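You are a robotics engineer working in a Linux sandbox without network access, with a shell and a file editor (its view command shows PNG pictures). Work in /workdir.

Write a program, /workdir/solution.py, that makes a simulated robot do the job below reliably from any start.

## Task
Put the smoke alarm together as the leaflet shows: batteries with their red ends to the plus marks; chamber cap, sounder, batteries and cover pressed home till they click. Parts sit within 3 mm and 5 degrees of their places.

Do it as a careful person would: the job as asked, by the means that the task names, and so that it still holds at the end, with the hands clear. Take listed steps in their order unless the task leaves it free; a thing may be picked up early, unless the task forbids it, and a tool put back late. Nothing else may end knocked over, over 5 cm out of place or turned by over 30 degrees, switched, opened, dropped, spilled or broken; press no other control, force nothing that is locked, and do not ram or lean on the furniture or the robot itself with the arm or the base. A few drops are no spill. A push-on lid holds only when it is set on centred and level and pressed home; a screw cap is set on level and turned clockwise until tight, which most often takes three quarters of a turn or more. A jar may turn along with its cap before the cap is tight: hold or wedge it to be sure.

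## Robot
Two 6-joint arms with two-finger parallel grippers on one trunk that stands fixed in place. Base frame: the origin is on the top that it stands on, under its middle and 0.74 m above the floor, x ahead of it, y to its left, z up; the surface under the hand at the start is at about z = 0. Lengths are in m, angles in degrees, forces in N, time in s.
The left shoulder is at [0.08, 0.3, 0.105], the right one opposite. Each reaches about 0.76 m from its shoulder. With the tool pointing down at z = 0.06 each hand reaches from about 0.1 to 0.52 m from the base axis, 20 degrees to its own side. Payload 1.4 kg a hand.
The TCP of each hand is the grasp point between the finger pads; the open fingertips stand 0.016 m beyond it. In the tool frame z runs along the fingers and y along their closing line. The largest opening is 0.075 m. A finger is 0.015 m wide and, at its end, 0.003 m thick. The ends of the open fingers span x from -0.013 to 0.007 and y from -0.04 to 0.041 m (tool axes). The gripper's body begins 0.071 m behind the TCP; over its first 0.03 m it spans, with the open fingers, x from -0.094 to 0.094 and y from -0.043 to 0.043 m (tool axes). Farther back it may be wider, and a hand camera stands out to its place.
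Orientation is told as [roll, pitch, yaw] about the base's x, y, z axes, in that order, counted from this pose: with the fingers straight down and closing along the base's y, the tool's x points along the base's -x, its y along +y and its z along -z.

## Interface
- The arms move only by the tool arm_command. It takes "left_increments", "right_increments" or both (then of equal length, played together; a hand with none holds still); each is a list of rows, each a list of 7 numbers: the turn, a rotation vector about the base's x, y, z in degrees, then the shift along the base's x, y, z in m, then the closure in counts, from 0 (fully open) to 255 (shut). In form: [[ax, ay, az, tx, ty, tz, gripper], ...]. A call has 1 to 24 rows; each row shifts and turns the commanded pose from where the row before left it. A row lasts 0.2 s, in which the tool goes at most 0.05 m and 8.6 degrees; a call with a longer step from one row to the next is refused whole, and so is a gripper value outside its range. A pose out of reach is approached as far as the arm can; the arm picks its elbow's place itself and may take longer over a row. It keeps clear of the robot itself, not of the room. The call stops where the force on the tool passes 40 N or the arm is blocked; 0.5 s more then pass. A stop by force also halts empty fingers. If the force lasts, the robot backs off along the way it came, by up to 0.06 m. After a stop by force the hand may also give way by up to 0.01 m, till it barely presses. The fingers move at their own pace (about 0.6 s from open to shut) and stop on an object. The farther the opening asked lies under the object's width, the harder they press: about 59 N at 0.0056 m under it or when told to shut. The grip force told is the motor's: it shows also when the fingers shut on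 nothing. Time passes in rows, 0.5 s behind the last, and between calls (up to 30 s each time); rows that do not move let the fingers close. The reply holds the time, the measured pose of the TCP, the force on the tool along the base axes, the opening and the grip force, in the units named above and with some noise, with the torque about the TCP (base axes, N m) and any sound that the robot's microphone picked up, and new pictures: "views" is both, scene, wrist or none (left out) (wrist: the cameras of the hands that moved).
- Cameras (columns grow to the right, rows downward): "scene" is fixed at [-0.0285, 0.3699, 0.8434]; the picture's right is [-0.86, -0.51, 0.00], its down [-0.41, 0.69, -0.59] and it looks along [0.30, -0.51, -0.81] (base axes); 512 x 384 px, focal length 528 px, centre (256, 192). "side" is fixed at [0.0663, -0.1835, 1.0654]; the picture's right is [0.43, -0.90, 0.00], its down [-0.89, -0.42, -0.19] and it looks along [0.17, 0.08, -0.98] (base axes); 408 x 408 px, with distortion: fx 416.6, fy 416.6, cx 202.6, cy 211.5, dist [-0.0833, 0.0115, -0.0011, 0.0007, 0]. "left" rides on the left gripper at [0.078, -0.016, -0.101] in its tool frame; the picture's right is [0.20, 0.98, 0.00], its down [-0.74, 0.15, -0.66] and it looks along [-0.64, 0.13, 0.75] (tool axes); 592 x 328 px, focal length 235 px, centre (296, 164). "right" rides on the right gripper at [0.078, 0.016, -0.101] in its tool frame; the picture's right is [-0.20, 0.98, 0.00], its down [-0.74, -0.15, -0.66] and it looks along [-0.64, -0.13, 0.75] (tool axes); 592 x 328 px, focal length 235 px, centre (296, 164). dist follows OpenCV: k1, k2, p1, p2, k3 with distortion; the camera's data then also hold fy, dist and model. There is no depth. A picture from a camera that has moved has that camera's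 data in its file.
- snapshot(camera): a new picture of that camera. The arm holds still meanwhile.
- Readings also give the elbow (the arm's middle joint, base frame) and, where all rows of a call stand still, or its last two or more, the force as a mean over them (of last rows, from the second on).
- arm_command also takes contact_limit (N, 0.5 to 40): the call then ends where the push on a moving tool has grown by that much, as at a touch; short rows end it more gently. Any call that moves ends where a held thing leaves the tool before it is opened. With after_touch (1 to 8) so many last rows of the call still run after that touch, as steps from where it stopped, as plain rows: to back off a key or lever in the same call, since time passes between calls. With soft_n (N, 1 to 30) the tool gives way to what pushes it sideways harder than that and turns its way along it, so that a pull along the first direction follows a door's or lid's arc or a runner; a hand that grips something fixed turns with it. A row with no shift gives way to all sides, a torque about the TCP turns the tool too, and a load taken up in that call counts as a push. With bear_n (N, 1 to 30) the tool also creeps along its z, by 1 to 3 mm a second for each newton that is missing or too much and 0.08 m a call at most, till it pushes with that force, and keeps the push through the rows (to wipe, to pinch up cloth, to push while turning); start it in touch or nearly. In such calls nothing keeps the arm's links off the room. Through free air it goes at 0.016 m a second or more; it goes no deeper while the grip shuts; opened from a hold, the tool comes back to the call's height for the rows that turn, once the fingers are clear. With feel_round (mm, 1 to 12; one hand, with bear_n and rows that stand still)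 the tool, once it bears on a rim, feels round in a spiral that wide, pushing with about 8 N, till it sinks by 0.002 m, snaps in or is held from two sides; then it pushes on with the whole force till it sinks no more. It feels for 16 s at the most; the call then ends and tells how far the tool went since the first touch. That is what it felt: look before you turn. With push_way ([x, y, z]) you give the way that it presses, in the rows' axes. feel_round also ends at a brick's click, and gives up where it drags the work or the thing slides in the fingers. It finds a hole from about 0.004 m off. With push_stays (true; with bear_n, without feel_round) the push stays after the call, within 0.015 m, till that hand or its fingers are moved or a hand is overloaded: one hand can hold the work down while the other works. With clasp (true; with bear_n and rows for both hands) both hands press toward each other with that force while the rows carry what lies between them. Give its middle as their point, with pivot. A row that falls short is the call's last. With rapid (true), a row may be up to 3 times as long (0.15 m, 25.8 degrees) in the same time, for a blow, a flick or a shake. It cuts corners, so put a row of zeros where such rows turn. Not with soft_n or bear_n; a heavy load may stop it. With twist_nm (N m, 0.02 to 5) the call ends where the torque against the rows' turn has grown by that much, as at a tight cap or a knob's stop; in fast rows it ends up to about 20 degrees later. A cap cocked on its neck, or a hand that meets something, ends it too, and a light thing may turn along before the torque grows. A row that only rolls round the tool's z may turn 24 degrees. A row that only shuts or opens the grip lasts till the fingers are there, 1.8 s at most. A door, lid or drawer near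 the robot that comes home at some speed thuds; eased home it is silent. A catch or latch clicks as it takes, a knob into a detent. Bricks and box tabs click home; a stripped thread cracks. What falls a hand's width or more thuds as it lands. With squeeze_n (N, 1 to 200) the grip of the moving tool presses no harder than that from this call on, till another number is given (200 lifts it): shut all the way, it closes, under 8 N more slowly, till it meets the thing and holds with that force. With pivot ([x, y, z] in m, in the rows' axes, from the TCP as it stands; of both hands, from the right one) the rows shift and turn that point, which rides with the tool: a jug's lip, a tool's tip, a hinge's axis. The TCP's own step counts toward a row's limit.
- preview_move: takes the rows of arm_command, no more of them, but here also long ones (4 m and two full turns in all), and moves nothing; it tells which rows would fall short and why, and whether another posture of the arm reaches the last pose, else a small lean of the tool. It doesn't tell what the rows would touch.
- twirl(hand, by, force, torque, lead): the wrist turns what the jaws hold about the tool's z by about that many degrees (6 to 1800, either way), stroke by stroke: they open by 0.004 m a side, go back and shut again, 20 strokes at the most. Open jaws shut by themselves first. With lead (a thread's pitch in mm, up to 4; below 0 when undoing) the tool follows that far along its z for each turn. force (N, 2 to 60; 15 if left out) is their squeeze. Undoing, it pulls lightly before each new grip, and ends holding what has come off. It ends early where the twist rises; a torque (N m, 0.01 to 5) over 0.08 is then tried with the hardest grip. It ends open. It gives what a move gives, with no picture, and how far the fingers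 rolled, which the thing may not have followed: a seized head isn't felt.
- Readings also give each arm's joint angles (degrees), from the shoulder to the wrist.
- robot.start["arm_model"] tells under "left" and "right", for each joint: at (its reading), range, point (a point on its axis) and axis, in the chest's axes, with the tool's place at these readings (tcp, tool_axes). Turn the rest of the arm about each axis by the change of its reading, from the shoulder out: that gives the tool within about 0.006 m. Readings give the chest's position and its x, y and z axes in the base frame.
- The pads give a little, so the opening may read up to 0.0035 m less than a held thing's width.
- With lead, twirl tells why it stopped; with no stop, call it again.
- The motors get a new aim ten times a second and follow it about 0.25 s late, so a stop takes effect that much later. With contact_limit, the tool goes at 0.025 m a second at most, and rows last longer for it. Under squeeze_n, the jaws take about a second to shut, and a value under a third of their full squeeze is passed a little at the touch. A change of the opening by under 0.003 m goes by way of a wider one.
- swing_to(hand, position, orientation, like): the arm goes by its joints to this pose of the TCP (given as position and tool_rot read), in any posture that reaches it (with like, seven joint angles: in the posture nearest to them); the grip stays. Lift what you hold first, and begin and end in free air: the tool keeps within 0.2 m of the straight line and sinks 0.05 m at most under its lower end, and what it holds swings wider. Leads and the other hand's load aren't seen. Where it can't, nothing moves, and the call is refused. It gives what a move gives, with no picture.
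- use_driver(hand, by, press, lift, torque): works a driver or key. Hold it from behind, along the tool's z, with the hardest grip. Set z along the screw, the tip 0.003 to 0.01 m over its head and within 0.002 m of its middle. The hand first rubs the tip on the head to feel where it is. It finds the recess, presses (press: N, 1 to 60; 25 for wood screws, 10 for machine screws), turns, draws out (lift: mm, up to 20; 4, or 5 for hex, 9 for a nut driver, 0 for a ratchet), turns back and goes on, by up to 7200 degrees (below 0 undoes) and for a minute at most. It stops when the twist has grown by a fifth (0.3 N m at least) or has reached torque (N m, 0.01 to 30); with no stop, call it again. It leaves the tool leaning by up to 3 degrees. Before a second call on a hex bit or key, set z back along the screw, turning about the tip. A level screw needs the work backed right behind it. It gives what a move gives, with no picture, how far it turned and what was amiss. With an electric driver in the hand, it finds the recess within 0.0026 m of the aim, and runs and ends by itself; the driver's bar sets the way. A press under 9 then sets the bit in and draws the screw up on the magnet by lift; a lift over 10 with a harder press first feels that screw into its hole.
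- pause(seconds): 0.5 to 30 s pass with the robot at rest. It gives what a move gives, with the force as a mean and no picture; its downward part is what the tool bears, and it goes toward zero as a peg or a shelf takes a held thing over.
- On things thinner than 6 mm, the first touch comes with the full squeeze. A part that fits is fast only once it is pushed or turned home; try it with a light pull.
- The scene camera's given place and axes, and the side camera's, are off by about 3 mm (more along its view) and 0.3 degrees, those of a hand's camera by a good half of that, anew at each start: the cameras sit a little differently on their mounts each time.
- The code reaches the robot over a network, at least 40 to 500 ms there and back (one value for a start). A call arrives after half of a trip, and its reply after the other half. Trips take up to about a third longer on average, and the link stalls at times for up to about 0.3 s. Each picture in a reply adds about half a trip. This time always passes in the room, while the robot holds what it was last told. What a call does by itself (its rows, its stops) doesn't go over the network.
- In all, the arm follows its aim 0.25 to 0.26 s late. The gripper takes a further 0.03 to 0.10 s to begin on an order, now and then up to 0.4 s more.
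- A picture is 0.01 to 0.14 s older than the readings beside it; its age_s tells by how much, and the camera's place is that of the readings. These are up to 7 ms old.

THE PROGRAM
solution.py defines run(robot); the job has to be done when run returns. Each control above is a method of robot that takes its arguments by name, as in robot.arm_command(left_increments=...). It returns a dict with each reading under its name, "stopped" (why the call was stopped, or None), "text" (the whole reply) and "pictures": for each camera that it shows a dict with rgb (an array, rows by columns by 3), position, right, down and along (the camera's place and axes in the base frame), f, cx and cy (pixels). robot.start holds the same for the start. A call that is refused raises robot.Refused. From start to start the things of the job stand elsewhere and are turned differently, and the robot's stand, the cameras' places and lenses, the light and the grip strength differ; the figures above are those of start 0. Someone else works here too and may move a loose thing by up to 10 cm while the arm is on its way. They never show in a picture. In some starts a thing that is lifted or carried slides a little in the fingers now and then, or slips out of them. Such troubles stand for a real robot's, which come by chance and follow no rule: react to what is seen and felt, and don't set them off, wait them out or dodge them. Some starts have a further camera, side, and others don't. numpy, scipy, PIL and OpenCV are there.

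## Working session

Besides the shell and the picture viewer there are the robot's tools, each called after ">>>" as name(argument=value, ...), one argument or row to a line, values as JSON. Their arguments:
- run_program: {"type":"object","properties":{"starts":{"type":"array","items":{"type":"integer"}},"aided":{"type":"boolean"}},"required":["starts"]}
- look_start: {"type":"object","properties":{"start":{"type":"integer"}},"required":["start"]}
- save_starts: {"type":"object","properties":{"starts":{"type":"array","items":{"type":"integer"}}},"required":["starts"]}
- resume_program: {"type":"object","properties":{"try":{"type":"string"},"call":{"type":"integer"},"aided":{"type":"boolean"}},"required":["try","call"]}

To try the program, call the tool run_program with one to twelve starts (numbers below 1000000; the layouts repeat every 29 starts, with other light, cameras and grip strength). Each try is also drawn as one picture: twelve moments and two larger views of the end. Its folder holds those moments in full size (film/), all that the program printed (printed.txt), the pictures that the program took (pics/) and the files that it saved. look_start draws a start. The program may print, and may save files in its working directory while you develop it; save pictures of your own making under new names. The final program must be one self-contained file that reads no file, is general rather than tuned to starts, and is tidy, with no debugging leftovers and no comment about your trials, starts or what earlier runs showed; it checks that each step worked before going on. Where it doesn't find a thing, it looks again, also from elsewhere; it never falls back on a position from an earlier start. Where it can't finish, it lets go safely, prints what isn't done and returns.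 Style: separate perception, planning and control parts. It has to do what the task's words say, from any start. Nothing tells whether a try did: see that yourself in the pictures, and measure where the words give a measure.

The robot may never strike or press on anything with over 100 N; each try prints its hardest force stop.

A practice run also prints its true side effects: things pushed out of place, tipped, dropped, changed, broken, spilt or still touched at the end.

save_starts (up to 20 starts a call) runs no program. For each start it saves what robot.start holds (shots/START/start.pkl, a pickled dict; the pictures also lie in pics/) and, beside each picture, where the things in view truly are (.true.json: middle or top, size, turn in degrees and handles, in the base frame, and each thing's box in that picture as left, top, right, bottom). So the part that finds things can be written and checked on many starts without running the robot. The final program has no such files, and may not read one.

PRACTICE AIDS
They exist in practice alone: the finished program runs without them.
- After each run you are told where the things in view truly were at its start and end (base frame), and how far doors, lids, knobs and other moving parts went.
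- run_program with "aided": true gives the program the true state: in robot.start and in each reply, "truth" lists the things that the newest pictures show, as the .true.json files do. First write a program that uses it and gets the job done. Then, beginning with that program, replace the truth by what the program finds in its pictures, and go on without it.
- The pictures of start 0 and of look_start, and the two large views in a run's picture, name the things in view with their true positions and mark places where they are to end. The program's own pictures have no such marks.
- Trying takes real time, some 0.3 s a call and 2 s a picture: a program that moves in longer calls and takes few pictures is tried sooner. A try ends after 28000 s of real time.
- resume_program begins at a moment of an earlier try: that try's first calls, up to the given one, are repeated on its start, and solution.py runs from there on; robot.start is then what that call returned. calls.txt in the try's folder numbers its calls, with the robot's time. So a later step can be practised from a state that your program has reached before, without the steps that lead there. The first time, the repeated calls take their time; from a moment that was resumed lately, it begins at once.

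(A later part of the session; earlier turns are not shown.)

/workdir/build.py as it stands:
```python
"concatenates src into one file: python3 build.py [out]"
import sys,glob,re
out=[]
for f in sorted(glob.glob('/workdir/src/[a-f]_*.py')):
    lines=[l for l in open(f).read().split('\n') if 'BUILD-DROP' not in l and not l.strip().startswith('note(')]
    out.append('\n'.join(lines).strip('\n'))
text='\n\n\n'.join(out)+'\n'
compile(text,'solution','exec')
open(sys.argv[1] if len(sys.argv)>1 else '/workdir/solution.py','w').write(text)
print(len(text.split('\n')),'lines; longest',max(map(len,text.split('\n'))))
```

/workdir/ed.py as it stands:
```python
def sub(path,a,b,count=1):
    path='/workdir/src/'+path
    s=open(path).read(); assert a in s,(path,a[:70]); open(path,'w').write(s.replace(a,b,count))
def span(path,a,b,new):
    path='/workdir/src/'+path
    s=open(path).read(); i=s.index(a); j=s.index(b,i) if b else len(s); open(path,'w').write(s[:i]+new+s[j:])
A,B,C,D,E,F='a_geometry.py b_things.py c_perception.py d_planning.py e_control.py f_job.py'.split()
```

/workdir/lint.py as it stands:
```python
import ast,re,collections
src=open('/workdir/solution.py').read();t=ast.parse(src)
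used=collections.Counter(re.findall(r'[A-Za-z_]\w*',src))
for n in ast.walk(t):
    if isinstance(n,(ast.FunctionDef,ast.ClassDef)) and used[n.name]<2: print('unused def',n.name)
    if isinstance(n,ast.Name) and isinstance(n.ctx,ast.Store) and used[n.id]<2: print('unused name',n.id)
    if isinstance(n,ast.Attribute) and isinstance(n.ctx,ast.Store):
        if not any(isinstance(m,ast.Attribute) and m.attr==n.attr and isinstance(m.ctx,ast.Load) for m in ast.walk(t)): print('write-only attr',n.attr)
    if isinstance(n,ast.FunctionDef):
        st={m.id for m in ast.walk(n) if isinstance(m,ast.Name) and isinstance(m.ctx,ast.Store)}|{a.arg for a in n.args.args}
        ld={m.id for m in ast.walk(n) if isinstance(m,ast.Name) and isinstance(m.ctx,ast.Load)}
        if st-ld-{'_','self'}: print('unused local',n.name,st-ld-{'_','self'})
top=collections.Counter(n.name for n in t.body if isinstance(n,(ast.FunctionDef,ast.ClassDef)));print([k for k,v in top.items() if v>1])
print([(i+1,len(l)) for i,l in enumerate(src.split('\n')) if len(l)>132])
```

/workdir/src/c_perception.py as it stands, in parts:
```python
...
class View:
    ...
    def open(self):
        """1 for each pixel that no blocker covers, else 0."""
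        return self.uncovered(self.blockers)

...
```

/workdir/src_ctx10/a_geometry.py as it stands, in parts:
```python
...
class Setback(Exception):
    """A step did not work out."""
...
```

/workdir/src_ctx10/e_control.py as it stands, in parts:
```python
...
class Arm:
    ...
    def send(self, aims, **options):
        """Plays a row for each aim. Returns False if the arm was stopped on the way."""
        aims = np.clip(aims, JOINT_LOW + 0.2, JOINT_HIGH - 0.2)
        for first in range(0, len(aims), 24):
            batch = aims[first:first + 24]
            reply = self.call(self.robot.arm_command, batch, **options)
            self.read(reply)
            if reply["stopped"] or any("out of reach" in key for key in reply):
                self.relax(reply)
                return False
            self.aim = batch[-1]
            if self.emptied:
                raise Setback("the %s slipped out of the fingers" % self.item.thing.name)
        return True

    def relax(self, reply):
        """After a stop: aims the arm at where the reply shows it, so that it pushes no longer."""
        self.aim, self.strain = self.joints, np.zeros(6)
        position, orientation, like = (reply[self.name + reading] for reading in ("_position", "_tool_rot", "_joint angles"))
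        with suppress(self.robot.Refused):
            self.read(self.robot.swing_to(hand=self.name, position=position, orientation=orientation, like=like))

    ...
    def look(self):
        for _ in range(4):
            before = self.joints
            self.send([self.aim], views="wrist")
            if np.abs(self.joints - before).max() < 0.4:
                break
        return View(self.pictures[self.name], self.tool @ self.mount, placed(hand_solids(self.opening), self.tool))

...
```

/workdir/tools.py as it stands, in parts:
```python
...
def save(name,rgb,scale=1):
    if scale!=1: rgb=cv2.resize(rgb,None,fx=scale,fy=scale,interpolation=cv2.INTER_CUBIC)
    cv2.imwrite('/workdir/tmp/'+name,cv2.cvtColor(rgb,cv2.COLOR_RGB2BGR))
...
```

>>> run_program(
  starts=[351,352,353,354,355,356,357,358,359,360,361,362],
)

```text
start 351: the program ran to its end; ended at 468 s after 305 calls; force stops 0; side effects: none; picture: runs/039_start351/film.png
truly, at the start (base frame, m): circuit board middle [0.294, 0.001, 0.013], turned -66.0 degrees; insect screen middle [0.184, -0.26, 0.005], turned -83.0 degrees; red test plunger middle [0.177, 0.164, 0.022], turned -141.0 degrees; chamber cap middle [0.44, 0.053, 0.006], turned -121.0 degrees; sounder middle [0.452, -0.339, 0.008], turned 1.0 degrees; blue battery middle [0.428, -0.398, 0.007], turned 68.0 degrees; blue battery middle [0.332, -0.425, 0.011], turned 127.0 degrees; alarm cover middle [0.427, -0.658, 0.027], turned -21.0 degrees; battery rest middle [0.317, -0.478, 0.006], turned -78.0 degrees; leaflet middle [0.603, -0.144, 0.133], turned -87.0 degrees
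truly, at the end (base frame, m): circuit board middle [0.321, -0.24, 0.043], turned -90.0 degrees; insect screen middle [0.321, -0.272, 0.042], turned -10.0 degrees; red test plunger middle [0.32, -0.24, 0.058], turned -24.0 degrees; chamber cap middle [0.321, -0.272, 0.053], turned 90.0 degrees; sounder middle [0.321, -0.208, 0.04], turned 106.0 degrees; blue battery middle [0.364, -0.24, 0.037], turned -90.0 degrees; blue battery middle [0.276, -0.24, 0.037], turned -90.0 degrees; alarm cover middle [0.32, -0.24, 0.049], turned -36.0 degrees; battery rest middle [0.316, -0.479, 0.006], turned -77.0 degrees
The smoke alarm is assembled.

start 352: the program ran to its end; ended at 590 s after 297 calls; force stops 0; side effects: none; picture: runs/039_start352/film.png
truly, at the start (base frame, m): circuit board middle [0.48, 0.015, 0.013], turned 166.0 degrees; insect screen middle [0.144, -0.084, 0.005], turned -27.0 degrees; red test plunger middle [0.457, -0.073, 0.022], turned 55.0 degrees; chamber cap middle [0.343, 0.083, 0.006], turned -125.0 degrees; sounder middle [0.328, 0.151, 0.008], turned -165.0 degrees; blue battery middle [0.282, -0.044, 0.007], turned 102.0 degrees; blue battery middle [0.126, -0.156, 0.007], turned 21.0 degrees; alarm cover middle [0.379, -0.525, 0.027], turned -91.0 degrees; battery rest middle [0.265, -0.375, 0.006], turned -90.0 degrees; leaflet middle [0.618, -0.268, 0.133], turned -90.0 degrees
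truly, at the end (base frame, m): circuit board middle [0.321, -0.191, 0.043], turned -90.0 degrees; insect screen middle [0.322, -0.223, 0.042], turned -28.0 degrees; red test plunger middle [0.32, -0.191, 0.058], turned 93.0 degrees; chamber cap middle [0.321, -0.223, 0.053], turned 85.0 degrees; sounder middle [0.321, -0.159, 0.04], turned 149.0 degrees; blue battery middle [0.364, -0.19, 0.037], turned -90.0 degrees; blue battery middle [0.276, -0.19, 0.037], turned -90.0 degrees; alarm cover middle [0.32, -0.19, 0.049], turned 104.0 degrees; battery rest middle [0.265, -0.375, 0.006], turned -90.0 degrees; leaflet middle [0.618, -0.268, 0.133], turned -90.0 degrees
The smoke alarm is assembled.

start 353: the program ran to its end; ended at 560 s after 351 calls; force stops 0; side effects: none; picture: runs/039_start353/film.png
truly, at the start (base frame, m): circuit board middle [0.247, 0.485, 0.013], turned -113.0 degrees; insect screen middle [0.407, 0.461, 0.005], turned 108.0 degrees; red test plunger middle [0.222, 0.394, 0.022], turned 165.0 degrees; chamber cap middle [0.174, 0.601, 0.006], turned 155.0 degrees; sounder middle [0.34, 0.431, 0.008], turned 67.0 degrees; blue battery middle [0.447, 0.04, 0.007], turned 33.0 degrees; blue battery middle [0.144, 0.204, 0.007], turned 95.0 degrees; alarm cover middle [0.277, -0.177, 0.027], turned -153.0 degrees; battery rest middle [0.265, 0.025, 0.006], turned -90.0 degrees
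truly, at the end (base frame, m): circuit board middle [0.319, 0.21, 0.043], turned -90.0 degrees; insect screen middle [0.318, 0.179, 0.042], turned 32.0 degrees; red test plunger middle [0.319, 0.21, 0.058], turned 49.0 degrees; chamber cap middle [0.319, 0.178, 0.053], turned 50.0 degrees; sounder middle [0.319, 0.242, 0.04], turned 68.0 degrees; blue battery middle [0.364, 0.21, 0.038], turned -89.0 degrees; blue battery middle [0.276, 0.21, 0.037], turned -90.0 degrees; alarm cover middle [0.32, 0.21, 0.049], turned 132.0 degrees; battery rest middle [0.265, 0.025, 0.006], turned -90.0 degrees; white pizza box lid flap middle [0.21, -0.682, 0.002], turned to 0.0 degrees (shut 90.0, open 0.0); leaflet middle [0.592, 0.326, 0.133], turned -96.0 degrees
truly, parts that move: white pizza box lid flap turns from 90 (shut) to 0 (open) degrees: 0 at the start, 0 to 0 on the way, 0 at the end
Setback: the battery lies otherwise than thought.
The smoke alarm is assembled.

start 354: the program ran to its end; ended at 634 s after 375 calls; force stops 0; side effects: none; picture: runs/039_start354/film.png
truly, at the start (base frame, m): circuit board middle [0.27, 0.459, 0.013], turned -135.0 degrees; insect screen middle [0.428, 0.546, 0.005], turned -104.0 degrees; red test plunger middle [0.175, 0.555, 0.022], turned 122.0 degrees; chamber cap middle [0.159, 0.258, 0.006], turned -84.0 degrees; sounder middle [0.161, 0.13, 0.008], turned -7.0 degrees; blue battery middle [0.364, 0.013, 0.013], turned -179.0 degrees; blue battery middle [0.146, -0.088, 0.007], turned -91.0 degrees; alarm cover middle [0.401, -0.19, 0.027], turned -18.0 degrees; leaflet middle [0.587, 0.28, 0.133], turned -78.0 degrees; battery rest middle [0.332, 0.04, 0.006], turned -84.0 degrees
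truly, at the end (base frame, m): circuit board middle [0.319, 0.21, 0.043], turned -90.0 degrees; red test plunger middle [0.32, 0.21, 0.058], turned -44.0 degrees; chamber cap middle [0.319, 0.178, 0.053], turned -130.0 degrees; sounder middle [0.319, 0.242, 0.04], turned 83.0 degrees; blue battery middle [0.364, 0.21, 0.038], turned -90.0 degrees; alarm cover middle [0.32, 0.21, 0.049], turned 42.0 degrees; battery rest middle [0.332, 0.04, 0.006], turned -84.0 degrees; white pizza box lid flap middle [0.21, -0.682, 0.002], turned to 0.0 degrees (shut 90.0, open 0.0); leaflet middle [0.587, 0.28, 0.133], turned -78.0 degrees
truly, parts that move: white pizza box lid flap turns from 90 (shut) to 0 (open) degrees: 0 at the start, 0 to 0 on the way, 0 at the end
The smoke alarm is assembled.

start 355: the program ran to its end; ended at 656 s after 384 calls; force stops 0; side effects: none; picture: runs/039_start355/film.png
truly, at the start (base frame, m): circuit board middle [0.379, 0.615, 0.013], turned -34.0 degrees; insect screen middle [0.345, 0.469, 0.005], turned 16.0 degrees; red test plunger middle [0.208, 0.338, 0.022], turned 128.0 degrees; chamber cap middle [0.57, 0.414, 0.006], turned -90.0 degrees; sounder middle [0.313, 0.402, 0.008], turned -141.0 degrees; blue battery middle [0.098, -0.005, 0.007], turned -140.0 degrees; blue battery middle [0.135, 0.174, 0.007], turned 112.0 degrees; alarm cover middle [0.438, -0.205, 0.027], turned 128.0 degrees; battery rest middle [0.265, 0.025, 0.006], turned -90.0 degrees
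truly, at the end (base frame, m): circuit board middle [0.32, 0.21, 0.043], turned -90.0 degrees; insect screen middle [0.32, 0.178, 0.042], turned -60.0 degrees; red test plunger middle [0.319, 0.21, 0.058], turned 7.0 degrees; chamber cap middle [0.32, 0.178, 0.053], turned 58.0 degrees; sounder middle [0.32, 0.242, 0.04], turned -127.0 degrees; blue battery middle [0.276, 0.21, 0.037], turned -90.0 degrees; blue battery middle [0.364, 0.21, 0.037], turned -90.0 degrees; alarm cover middle [0.32, 0.21, 0.049], turned 68.0 degrees; battery rest middle [0.265, 0.025, 0.006], turned -90.0 degrees; white pizza box lid flap middle [0.21, -0.682, 0.002], turned to 0.0 degrees (shut 90.0, open 0.0)
truly, parts that move: white pizza box lid flap turns from 90 (shut) to 0 (open) degrees: 0 at the start, 0 to 0 on the way, 0 at the end
The smoke alarm is assembled.

start 356: the program ran to its end; ended at 603 s after 374 calls; force stops 0; side effects: none; picture: runs/039_start356/film.png
truly, at the start (base frame, m): circuit board middle [0.391, 0.221, 0.013], turned -151.0 degrees; insect screen middle [0.433, 0.075, 0.005], turned 120.0 degrees; red test plunger middle [0.22, 0.217, 0.022], turned -91.0 degrees; chamber cap middle [0.326, 0.11, 0.006], turned -139.0 degrees; sounder middle [0.113, -0.036, 0.008], turned 3.0 degrees; blue battery middle [0.444, -0.308, 0.007], turned -124.0 degrees; blue battery middle [0.108, -0.128, 0.007], turned 154.0 degrees; alarm cover middle [0.313, -0.44, 0.027], turned -23.0 degrees; battery rest middle [0.265, -0.275, 0.006], turned -90.0 degrees; leaflet middle [0.6, -0.031, 0.133], turned -95.0 degrees
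truly, at the end (base frame, m): circuit board middle [0.321, -0.091, 0.043], turned -90.0 degrees; insect screen middle [0.321, -0.122, 0.042], turned 135.0 degrees; red test plunger middle [0.321, -0.091, 0.058], turned -137.0 degrees; chamber cap middle [0.321, -0.123, 0.053], turned 86.0 degrees; sounder middle [0.321, -0.059, 0.04], turned -28.0 degrees; blue battery middle [0.276, -0.09, 0.037], turned -91.0 degrees; alarm cover middle [0.32, -0.09, 0.049], turned 68.0 degrees; battery rest middle [0.265, -0.275, 0.006], turned -90.0 degrees
The smoke alarm is assembled.

start 357: the program ran to its end; ended at 706 s after 400 calls; force stops 0; side effects: none; picture: runs/039_start357/film.png
truly, at the start (base frame, m): circuit board middle [0.161, 0.153, 0.013], turned -129.0 degrees; insect screen middle [0.295, 0.195, 0.005], turned 163.0 degrees; red test plunger middle [0.249, 0.293, 0.022], turned -24.0 degrees; chamber cap middle [0.397, 0.113, 0.006], turned 151.0 degrees; sounder middle [0.392, -0.249, 0.008], turned 65.0 degrees; blue battery middle [0.442, -0.24, 0.007], turned -104.0 degrees; blue battery middle [0.154, -0.021, 0.007], turned 61.0 degrees; alarm cover middle [0.432, -0.52, 0.027], turned 161.0 degrees; battery rest middle [0.265, -0.275, 0.006], turned -90.0 degrees; leaflet middle [0.591, -0.14, 0.133], turned -89.0 degrees
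truly, at the end (base frame, m): circuit board middle [0.321, -0.091, 0.043], turned -90.0 degrees; insect screen middle [0.32, -0.123, 0.042], turned 79.0 degrees; red test plunger middle [0.32, -0.091, 0.058], turned -120.0 degrees; chamber cap middle [0.321, -0.123, 0.053], turned 136.0 degrees; sounder middle [0.321, -0.059, 0.04], turned 94.0 degrees; blue battery middle [0.364, -0.09, 0.037], turned -91.0 degrees; blue battery middle [0.276, -0.09, 0.037], turned -91.0 degrees; alarm cover middle [0.32, -0.09, 0.049], turned 146.0 degrees; battery rest middle [0.265, -0.275, 0.006], turned -90.0 degrees; leaflet middle [0.591, -0.14, 0.133], turned -89.0 degrees
Setback: the insect screen is not where it was.
The smoke alarm is assembled.

start 358: the program ran to its end; ended at 479 s after 289 calls; force stops 0; side effects: none; picture: runs/039_start358/film.png
truly, at the start (base frame, m): circuit board middle [0.218, 0.448, 0.013], turned 26.0 degrees; insect screen middle [0.279, 0.357, 0.005], turned 91.0 degrees; red test plunger middle [0.44, 0.423, 0.022], turned 62.0 degrees; chamber cap middle [0.416, 0.351, 0.006], turned -22.0 degrees; sounder middle [0.435, 0.262, 0.008], turned 80.0 degrees; blue battery middle [0.176, 0.334, 0.007], turned 135.0 degrees; blue battery middle [0.136, 0.03, 0.007], turned -4.0 degrees; alarm cover middle [0.318, -0.146, 0.027], turned 178.0 degrees; leaflet middle [0.577, 0.119, 0.133], turned -93.0 degrees; battery rest middle [0.265, 0.025, 0.006], turned -90.0 degrees
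truly, at the end (base frame, m): circuit board middle [0.321, 0.209, 0.043], turned -90.0 degrees; insect screen middle [0.321, 0.176, 0.042], turned 0.0 degrees; red test plunger middle [0.32, 0.209, 0.058], turned -43.0 degrees; chamber cap middle [0.321, 0.177, 0.053], turned -67.0 degrees; sounder middle [0.321, 0.241, 0.04], turned 64.0 degrees; blue battery middle [0.364, 0.21, 0.037], turned -90.0 degrees; blue battery middle [0.276, 0.21, 0.037], turned -90.0 degrees; alarm cover middle [0.32, 0.21, 0.049], turned -152.0 degrees; battery rest middle [0.265, 0.025, 0.006], turned -90.0 degrees; white pizza box lid flap middle [0.21, -0.682, 0.002], turned to 0.0 degrees (shut 90.0, open 0.0); leaflet middle [0.577, 0.119, 0.133], turned -93.0 degrees
truly, parts that move: white pizza box lid flap turns from 90 (shut) to 0 (open) degrees: 0 at the start, 0 to 0 on the way, 0 at the end
The smoke alarm is assembled.

start 359: the program ran to its end; ended at 798 s after 356 calls; force stops 0; side effects: none; picture: runs/039_start359/film.png
truly, at the start (base frame, m): circuit board middle [0.135, 0.179, 0.013], turned -10.0 degrees; insect screen middle [0.187, -0.104, 0.005], turned -2.0 degrees; red test plunger middle [0.451, -0.224, 0.022], turned 34.0 degrees; chamber cap middle [0.353, 0.011, 0.006], turned -23.0 degrees; sounder middle [0.366, 0.179, 0.008], turned 72.0 degrees; blue battery middle [0.192, -0.173, 0.007], turned 91.0 degrees; blue battery middle [0.355, -0.452, 0.007], turned -104.0 degrees; alarm cover middle [0.392, -0.624, 0.027], turned 14.0 degrees; battery rest middle [0.265, -0.425, 0.006], turned -90.0 degrees; leaflet middle [0.608, -0.164, 0.133], turned -86.0 degrees
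truly, at the end (base frame, m): circuit board middle [0.321, -0.241, 0.043], turned -90.0 degrees; insect screen middle [0.321, -0.273, 0.042], turned -106.0 degrees; red test plunger middle [0.32, -0.241, 0.058], turned 60.0 degrees; chamber cap middle [0.321, -0.273, 0.053], turned -7.0 degrees; sounder middle [0.321, -0.209, 0.04], turned 13.0 degrees; blue battery middle [0.364, -0.24, 0.038], turned -90.0 degrees; blue battery middle [0.276, -0.24, 0.038], turned -89.0 degrees; alarm cover middle [0.32, -0.24, 0.049], turned -135.0 degrees; battery rest middle [0.265, -0.425, 0.006], turned -90.0 degrees
The smoke alarm is assembled.

start 360: the program ran to its end; ended at 428 s after 288 calls; force stops 0; side effects: none; picture: runs/039_start360/film.png
truly, at the start (base frame, m): circuit board middle [0.189, 0.034, 0.013], turned -156.0 degrees; insect screen middle [0.046, -0.175, 0.005], turned -90.0 degrees; red test plunger middle [0.101, -0.063, 0.022], turned 109.0 degrees; chamber cap middle [0.329, 0.036, 0.006], turned -162.0 degrees; sounder middle [0.082, 0.09, 0.008], turned 163.0 degrees; blue battery middle [0.242, -0.445, 0.007], turned 151.0 degrees; blue battery middle [0.304, -0.337, 0.007], turned -52.0 degrees; alarm cover middle [0.296, -0.591, 0.027], turned 160.0 degrees; leaflet middle [0.519, -0.107, 0.133], turned -88.0 degrees; battery rest middle [0.165, -0.375, 0.006], turned -90.0 degrees
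truly, at the end (base frame, m): circuit board middle [0.221, -0.191, 0.043], turned -90.0 degrees; insect screen middle [0.221, -0.223, 0.042], turned -105.0 degrees; red test plunger middle [0.22, -0.191, 0.058], turned 108.0 degrees; chamber cap middle [0.221, -0.223, 0.053], turned 167.0 degrees; sounder middle [0.221, -0.159, 0.04], turned -167.0 degrees; alarm cover middle [0.22, -0.19, 0.049], turned -94.0 degrees; battery rest middle [0.165, -0.375, 0.006], turned -90.0 degrees; leaflet middle [0.519, -0.107, 0.133], turned -88.0 degrees
The smoke alarm is assembled.

start 361: the program ran to its end; ended at 656 s after 387 calls; force stops 0; side effects: none; picture: runs/039_start361/film.png
truly, at the start (base frame, m): circuit board middle [0.229, 0.128, 0.013], turned 81.0 degrees; insect screen middle [0.411, -0.258, 0.005], turned 33.0 degrees; red test plunger middle [0.166, 0.007, 0.022], turned 20.0 degrees; chamber cap middle [0.185, 0.286, 0.006], turned 107.0 degrees; sounder middle [0.306, 0.047, 0.008], turned 103.0 degrees; blue battery middle [0.293, -0.387, 0.007], turned -78.0 degrees; blue battery middle [0.076, -0.126, 0.007], turned 3.0 degrees; alarm cover middle [0.122, -0.503, 0.027], turned 50.0 degrees; battery rest middle [0.215, -0.325, 0.006], turned -90.0 degrees; leaflet middle [0.562, -0.055, 0.133], turned -89.0 degrees
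truly, at the end (base frame, m): circuit board middle [0.271, -0.141, 0.043], turned -90.0 degrees; insect screen middle [0.271, -0.172, 0.042], turned 18.0 degrees; red test plunger middle [0.27, -0.141, 0.058], turned 19.0 degrees; chamber cap middle [0.271, -0.173, 0.053], turned -45.0 degrees; sounder middle [0.271, -0.109, 0.04], turned 88.0 degrees; blue battery middle [0.226, -0.14, 0.037], turned -90.0 degrees; blue battery middle [0.314, -0.14, 0.037], turned -90.0 degrees; alarm cover middle [0.27, -0.14, 0.049], turned -176.0 degrees; battery rest middle [0.215, -0.325, 0.006], turned -90.0 degrees
Setback: the battery is not where it was.
Setback: 'right'.
The smoke alarm is assembled.

start 362: the program ran to its end; ended at 469 s after 281 calls; force stops 0; side effects: none; picture: runs/039_start362/film.png
truly, at the start (base frame, m): circuit board middle [0.298, -0.008, 0.013], turned -21.0 degrees; insect screen middle [0.125, -0.17, 0.005], turned 54.0 degrees; red test plunger middle [0.184, 0.115, 0.022], turned -47.0 degrees; chamber cap middle [0.408, -0.063, 0.006], turned -72.0 degrees; sounder middle [0.307, -0.084, 0.008], turned -126.0 degrees; blue battery middle [0.144, -0.269, 0.007], turned -21.0 degrees; blue battery middle [0.452, -0.335, 0.007], turned -131.0 degrees; alarm cover middle [0.414, -0.497, 0.027], turned -86.0 degrees; battery rest middle [0.265, -0.425, 0.006], turned -90.0 degrees; leaflet middle [0.622, -0.217, 0.133], turned -93.0 degrees
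truly, at the end (base frame, m): circuit board middle [0.321, -0.241, 0.043], turned -90.0 degrees; insect screen middle [0.321, -0.273, 0.042], turned -21.0 degrees; red test plunger middle [0.32, -0.241, 0.058], turned 60.0 degrees; chamber cap middle [0.321, -0.273, 0.053], turned -87.0 degrees; sounder middle [0.321, -0.209, 0.04], turned -140.0 degrees; blue battery middle [0.364, -0.24, 0.037], turned -91.0 degrees; alarm cover middle [0.32, -0.24, 0.049], turned 34.0 degrees; battery rest middle [0.265, -0.425, 0.006], turned -90.0 degrees
The smoke alarm is assembled.
```

```bash
cd /workdir && grep -c swing_to runs/039_*/calls.txt; grep -n -B6 -A8 swing_to runs/039_start361/calls.txt; ls runs/039_start361/pics | tail -150 | head -5; python3 - <<'E'
import glob,numpy as np
from PIL import Image
ims=[]
for s in (354,356,360,362):
    f=sorted(glob.glob(f'/workdir/runs/039_start{s}/pics/*_left.png')+glob.glob(f'/workdir/runs/039_start{s}/pics/*_right.png'),key=lambda p:int(p.split('/')[-1].split('_')[0]))
    print(s,[x.split('/')[-1] for x in f[-14:]])
E
```

```text
runs/039_start351/calls.txt:0
runs/039_start352/calls.txt:0
runs/039_start353/calls.txt:0
runs/039_start354/calls.txt:0
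runs/039_start355/calls.txt:0
runs/039_start356/calls.txt:0
runs/039_start357/calls.txt:0
runs/039_start358/calls.txt:0
runs/039_start359/calls.txt:0
runs/039_start360/calls.txt:0
runs/039_start361/calls.txt:1
runs/039_start362/calls.txt:0
343-343 591.9 s arm_command
344-344 593.2 s arm_command
345-345 594.2 s arm_command
346-346 595.7 s arm_command
347-347 597.6 s arm_command
348-348 598.8 s arm_command
349:349 599.7 s swing_to
350-350 601.1 s pause
351-351 602.9 s arm_command
352-352 603.1 s snapshot
353-353 603.2 s snapshot
354-354 605.1 s preview_move
355-355 606.4 s arm_command
356-356 607.2 s arm_command
357-357 610.7 s arm_command
116_right.json
116_right.png
119_right.json
119_right.png
121_right.json
354 ['353_right.png', '355_right.png', '357_right.png', '363_right.png', '366_right.png', '381_left.png', '383_left.png', '385_left.png', '394_left.png', '397_left.png', '400_left.png', '411_left.png', '415_left.png', '418_left.png']
356 ['352_right.png', '354_right.png', '367_right.png', '373_right.png', '376_right.png', '380_right.png', '382_right.png', '384_right.png', '390_right.png', '393_right.png', '395_right.png', '407_right.png', '411_right.png', '414_right.png']
360 ['264_right.png', '266_right.png', '276_right.png', '281_right.png', '284_right.png', '290_right.png', '292_right.png', '294_right.png', '299_right.png', '304_right.png', '306_right.png', '318_right.png', '321_right.png', '324_right.png']
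362 ['261_right.png', '263_right.png', '274_right.png', '279_right.png', '282_right.png', '287_right.png', '289_right.png', '291_right.png', '295_right.png', '299_right.png', '302_right.png', '312_right.png', '315_right.png', '319_right.png']
```

```bash
cd /workdir && python3 - <<'E'
import glob,numpy as np
from PIL import Image
def pics(s): return sorted(glob.glob(f'/workdir/runs/039_start{s}/pics/*_left.png')+glob.glob(f'/workdir/runs/039_start{s}/pics/*_right.png'),key=lambda p:int(p.split('/')[-1].split('_')[0]))
L=[f'/workdir/runs/039_start{s}/pics/{n}.png' for s,n in ((354,'366_right'),(356,'376_right'),(360,'284_right'),(362,'282_right'))]
P=pics(361);print([p.split('/')[-1] for p in P[-18:]])
k=[i for i,p in enumerate(P) if int(p.split('/')[-1].split('_')[0])>=372][0]
L+=P[-13:-9]
ims=[np.array(Image.open(p).convert('RGB')) for p in L];print([p[-24:] for p in L])
Image.fromarray(np.vstack([np.hstack(ims[k:k+2]) for k in range(0,len(ims),2)])).save('/workdir/tmp/b.png')
E
```

```text
['352_right.png', '354_right.png', '365_right.png', '371_right.png', '374_right.png', '379_right.png', '381_right.png', '383_right.png', '389_right.png', '397_right.png', '399_right.png', '401_right.png', '405_right.png', '409_right.png', '411_right.png', '421_right.png', '424_right.png', '427_right.png']
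['rt354/pics/366_right.png', 'rt356/pics/376_right.png', 'rt360/pics/284_right.png', 'rt362/pics/282_right.png', 'rt361/pics/379_right.png', 'rt361/pics/381_right.png', 'rt361/pics/383_right.png', 'rt361/pics/389_right.png']
```

View /workdir/tmp/b.png

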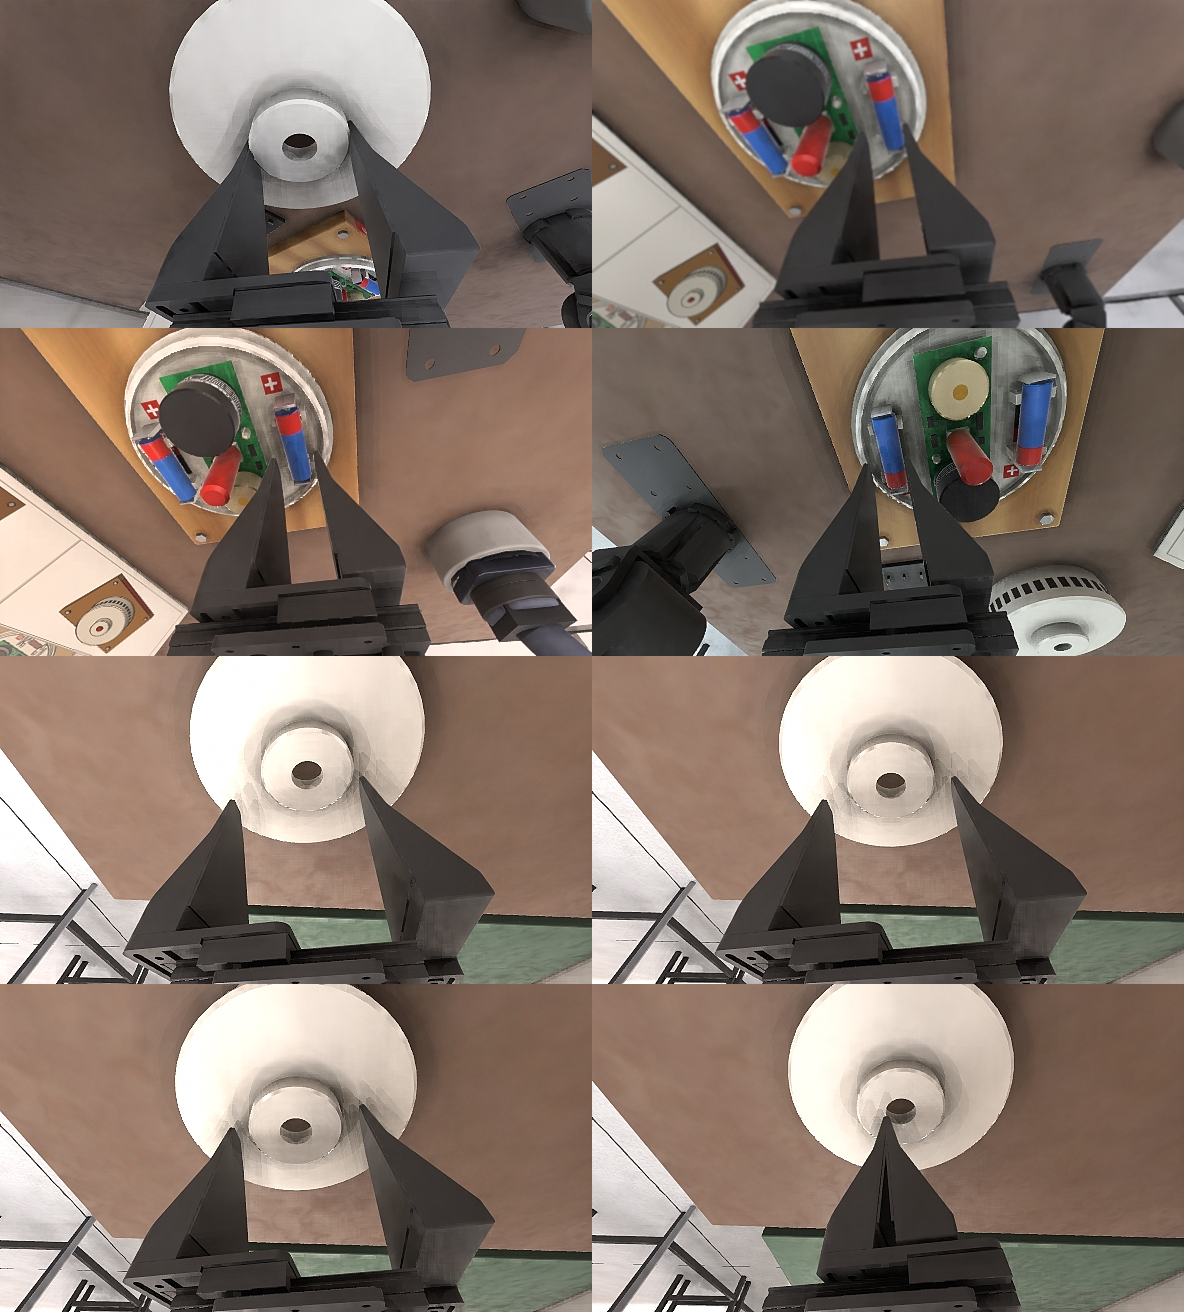

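```bash
cd /workdir && python3 - <<'E'
from ed import *
span(E,'            if reply["stopped"] or any(','    def relax(','''            self.aim, stopped = batch[-1], reply["stopped"] or any("out of reach" in key for key in reply)
            if stopped:
                self.relax(reply)
            if self.emptied:
                raise Setback("the %s slipped out of the fingers" % self.item.thing.name)
            if stopped:
                return False
        return True

''')
sub(E,'''            self.send([self.aim], views="wrist")
''','''            if not self.send([self.aim], views="wrist"):
                raise Setback("the %s arm was stopped while it looked" % self.name)
''')
E
sed -n '/def send/,/def spaced/p' src/e_control.py; python3 - <<'E'
import glob,numpy as np
from PIL import Image
P=sorted(glob.glob('/workdir/runs/039_start354/pics/*_left.png'),key=lambda p:int(p.split('/')[-1].split('_')[0]))
print([p.split('/')[-1] for p in P[-22:]])
a=[np.array(Image.open(p).convert('RGB')) for p in (P[-12],P[-11],P[-10],P[-1])]
Image.fromarray(np.vstack([np.hstack(a[:2]),np.hstack(a[2:])])).save('/workdir/tmp/c.png')
E
```

```text
    def send(self, aims, **options):
        """Plays a row for each aim. Returns False if the arm was stopped on the way."""
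        aims = np.clip(aims, JOINT_LOW + 0.2, JOINT_HIGH - 0.2)
        for first in range(0, len(aims), 24):
            batch = aims[first:first + 24]
            reply = self.call(self.robot.arm_command, batch, **options)
            self.read(reply)
            self.aim, stopped = batch[-1], reply["stopped"] or any("out of reach" in key for key in reply)
            if stopped:
                self.relax(reply)
            if self.emptied:
                raise Setback("the %s slipped out of the fingers" % self.item.thing.name)
            if stopped:
                return False
        return True

    def relax(self, reply):
        """After a stop: aims the arm at where the reply shows it, so that it pushes no longer."""
        self.aim, self.strain = self.joints, np.zeros(6)
        position, orientation, like = (reply[self.name + reading] for reading in ("_position", "_tool_rot", "_joint angles"))
        with suppress(self.robot.Refused):
            self.read(self.robot.swing_to(hand=self.name, position=position, orientation=orientation, like=like))

    def spaced(self, waypoints, stride):
['266_left.png', '277_left.png', '282_left.png', '285_left.png', '290_left.png', '292_left.png', '294_left.png', '304_left.png', '307_left.png', '309_left.png', '322_left.png', '327_left.png', '330_left.png', '381_left.png', '383_left.png', '385_left.png', '394_left.png', '397_left.png', '400_left.png', '411_left.png', '415_left.png', '418_left.png']
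```

View /workdir/tmp/c.png

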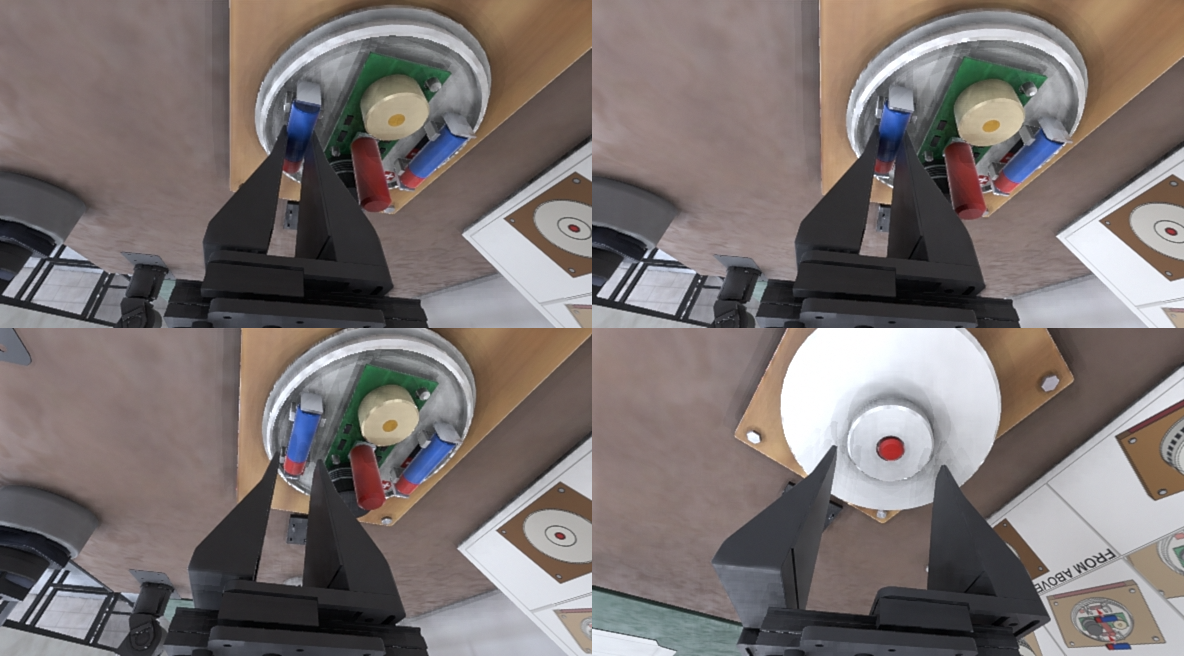

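```bash
cd /workdir && python3 build.py && python3 lint.py && cp solution.py tmp/built_v3.py && cp src/*.py src_ctx10/
```

```text
2027 lines; longest 131
unused local fingers_outline {'eye'}
unused local leaflet_outline {'eye'}
unused def run
[]
[]
```

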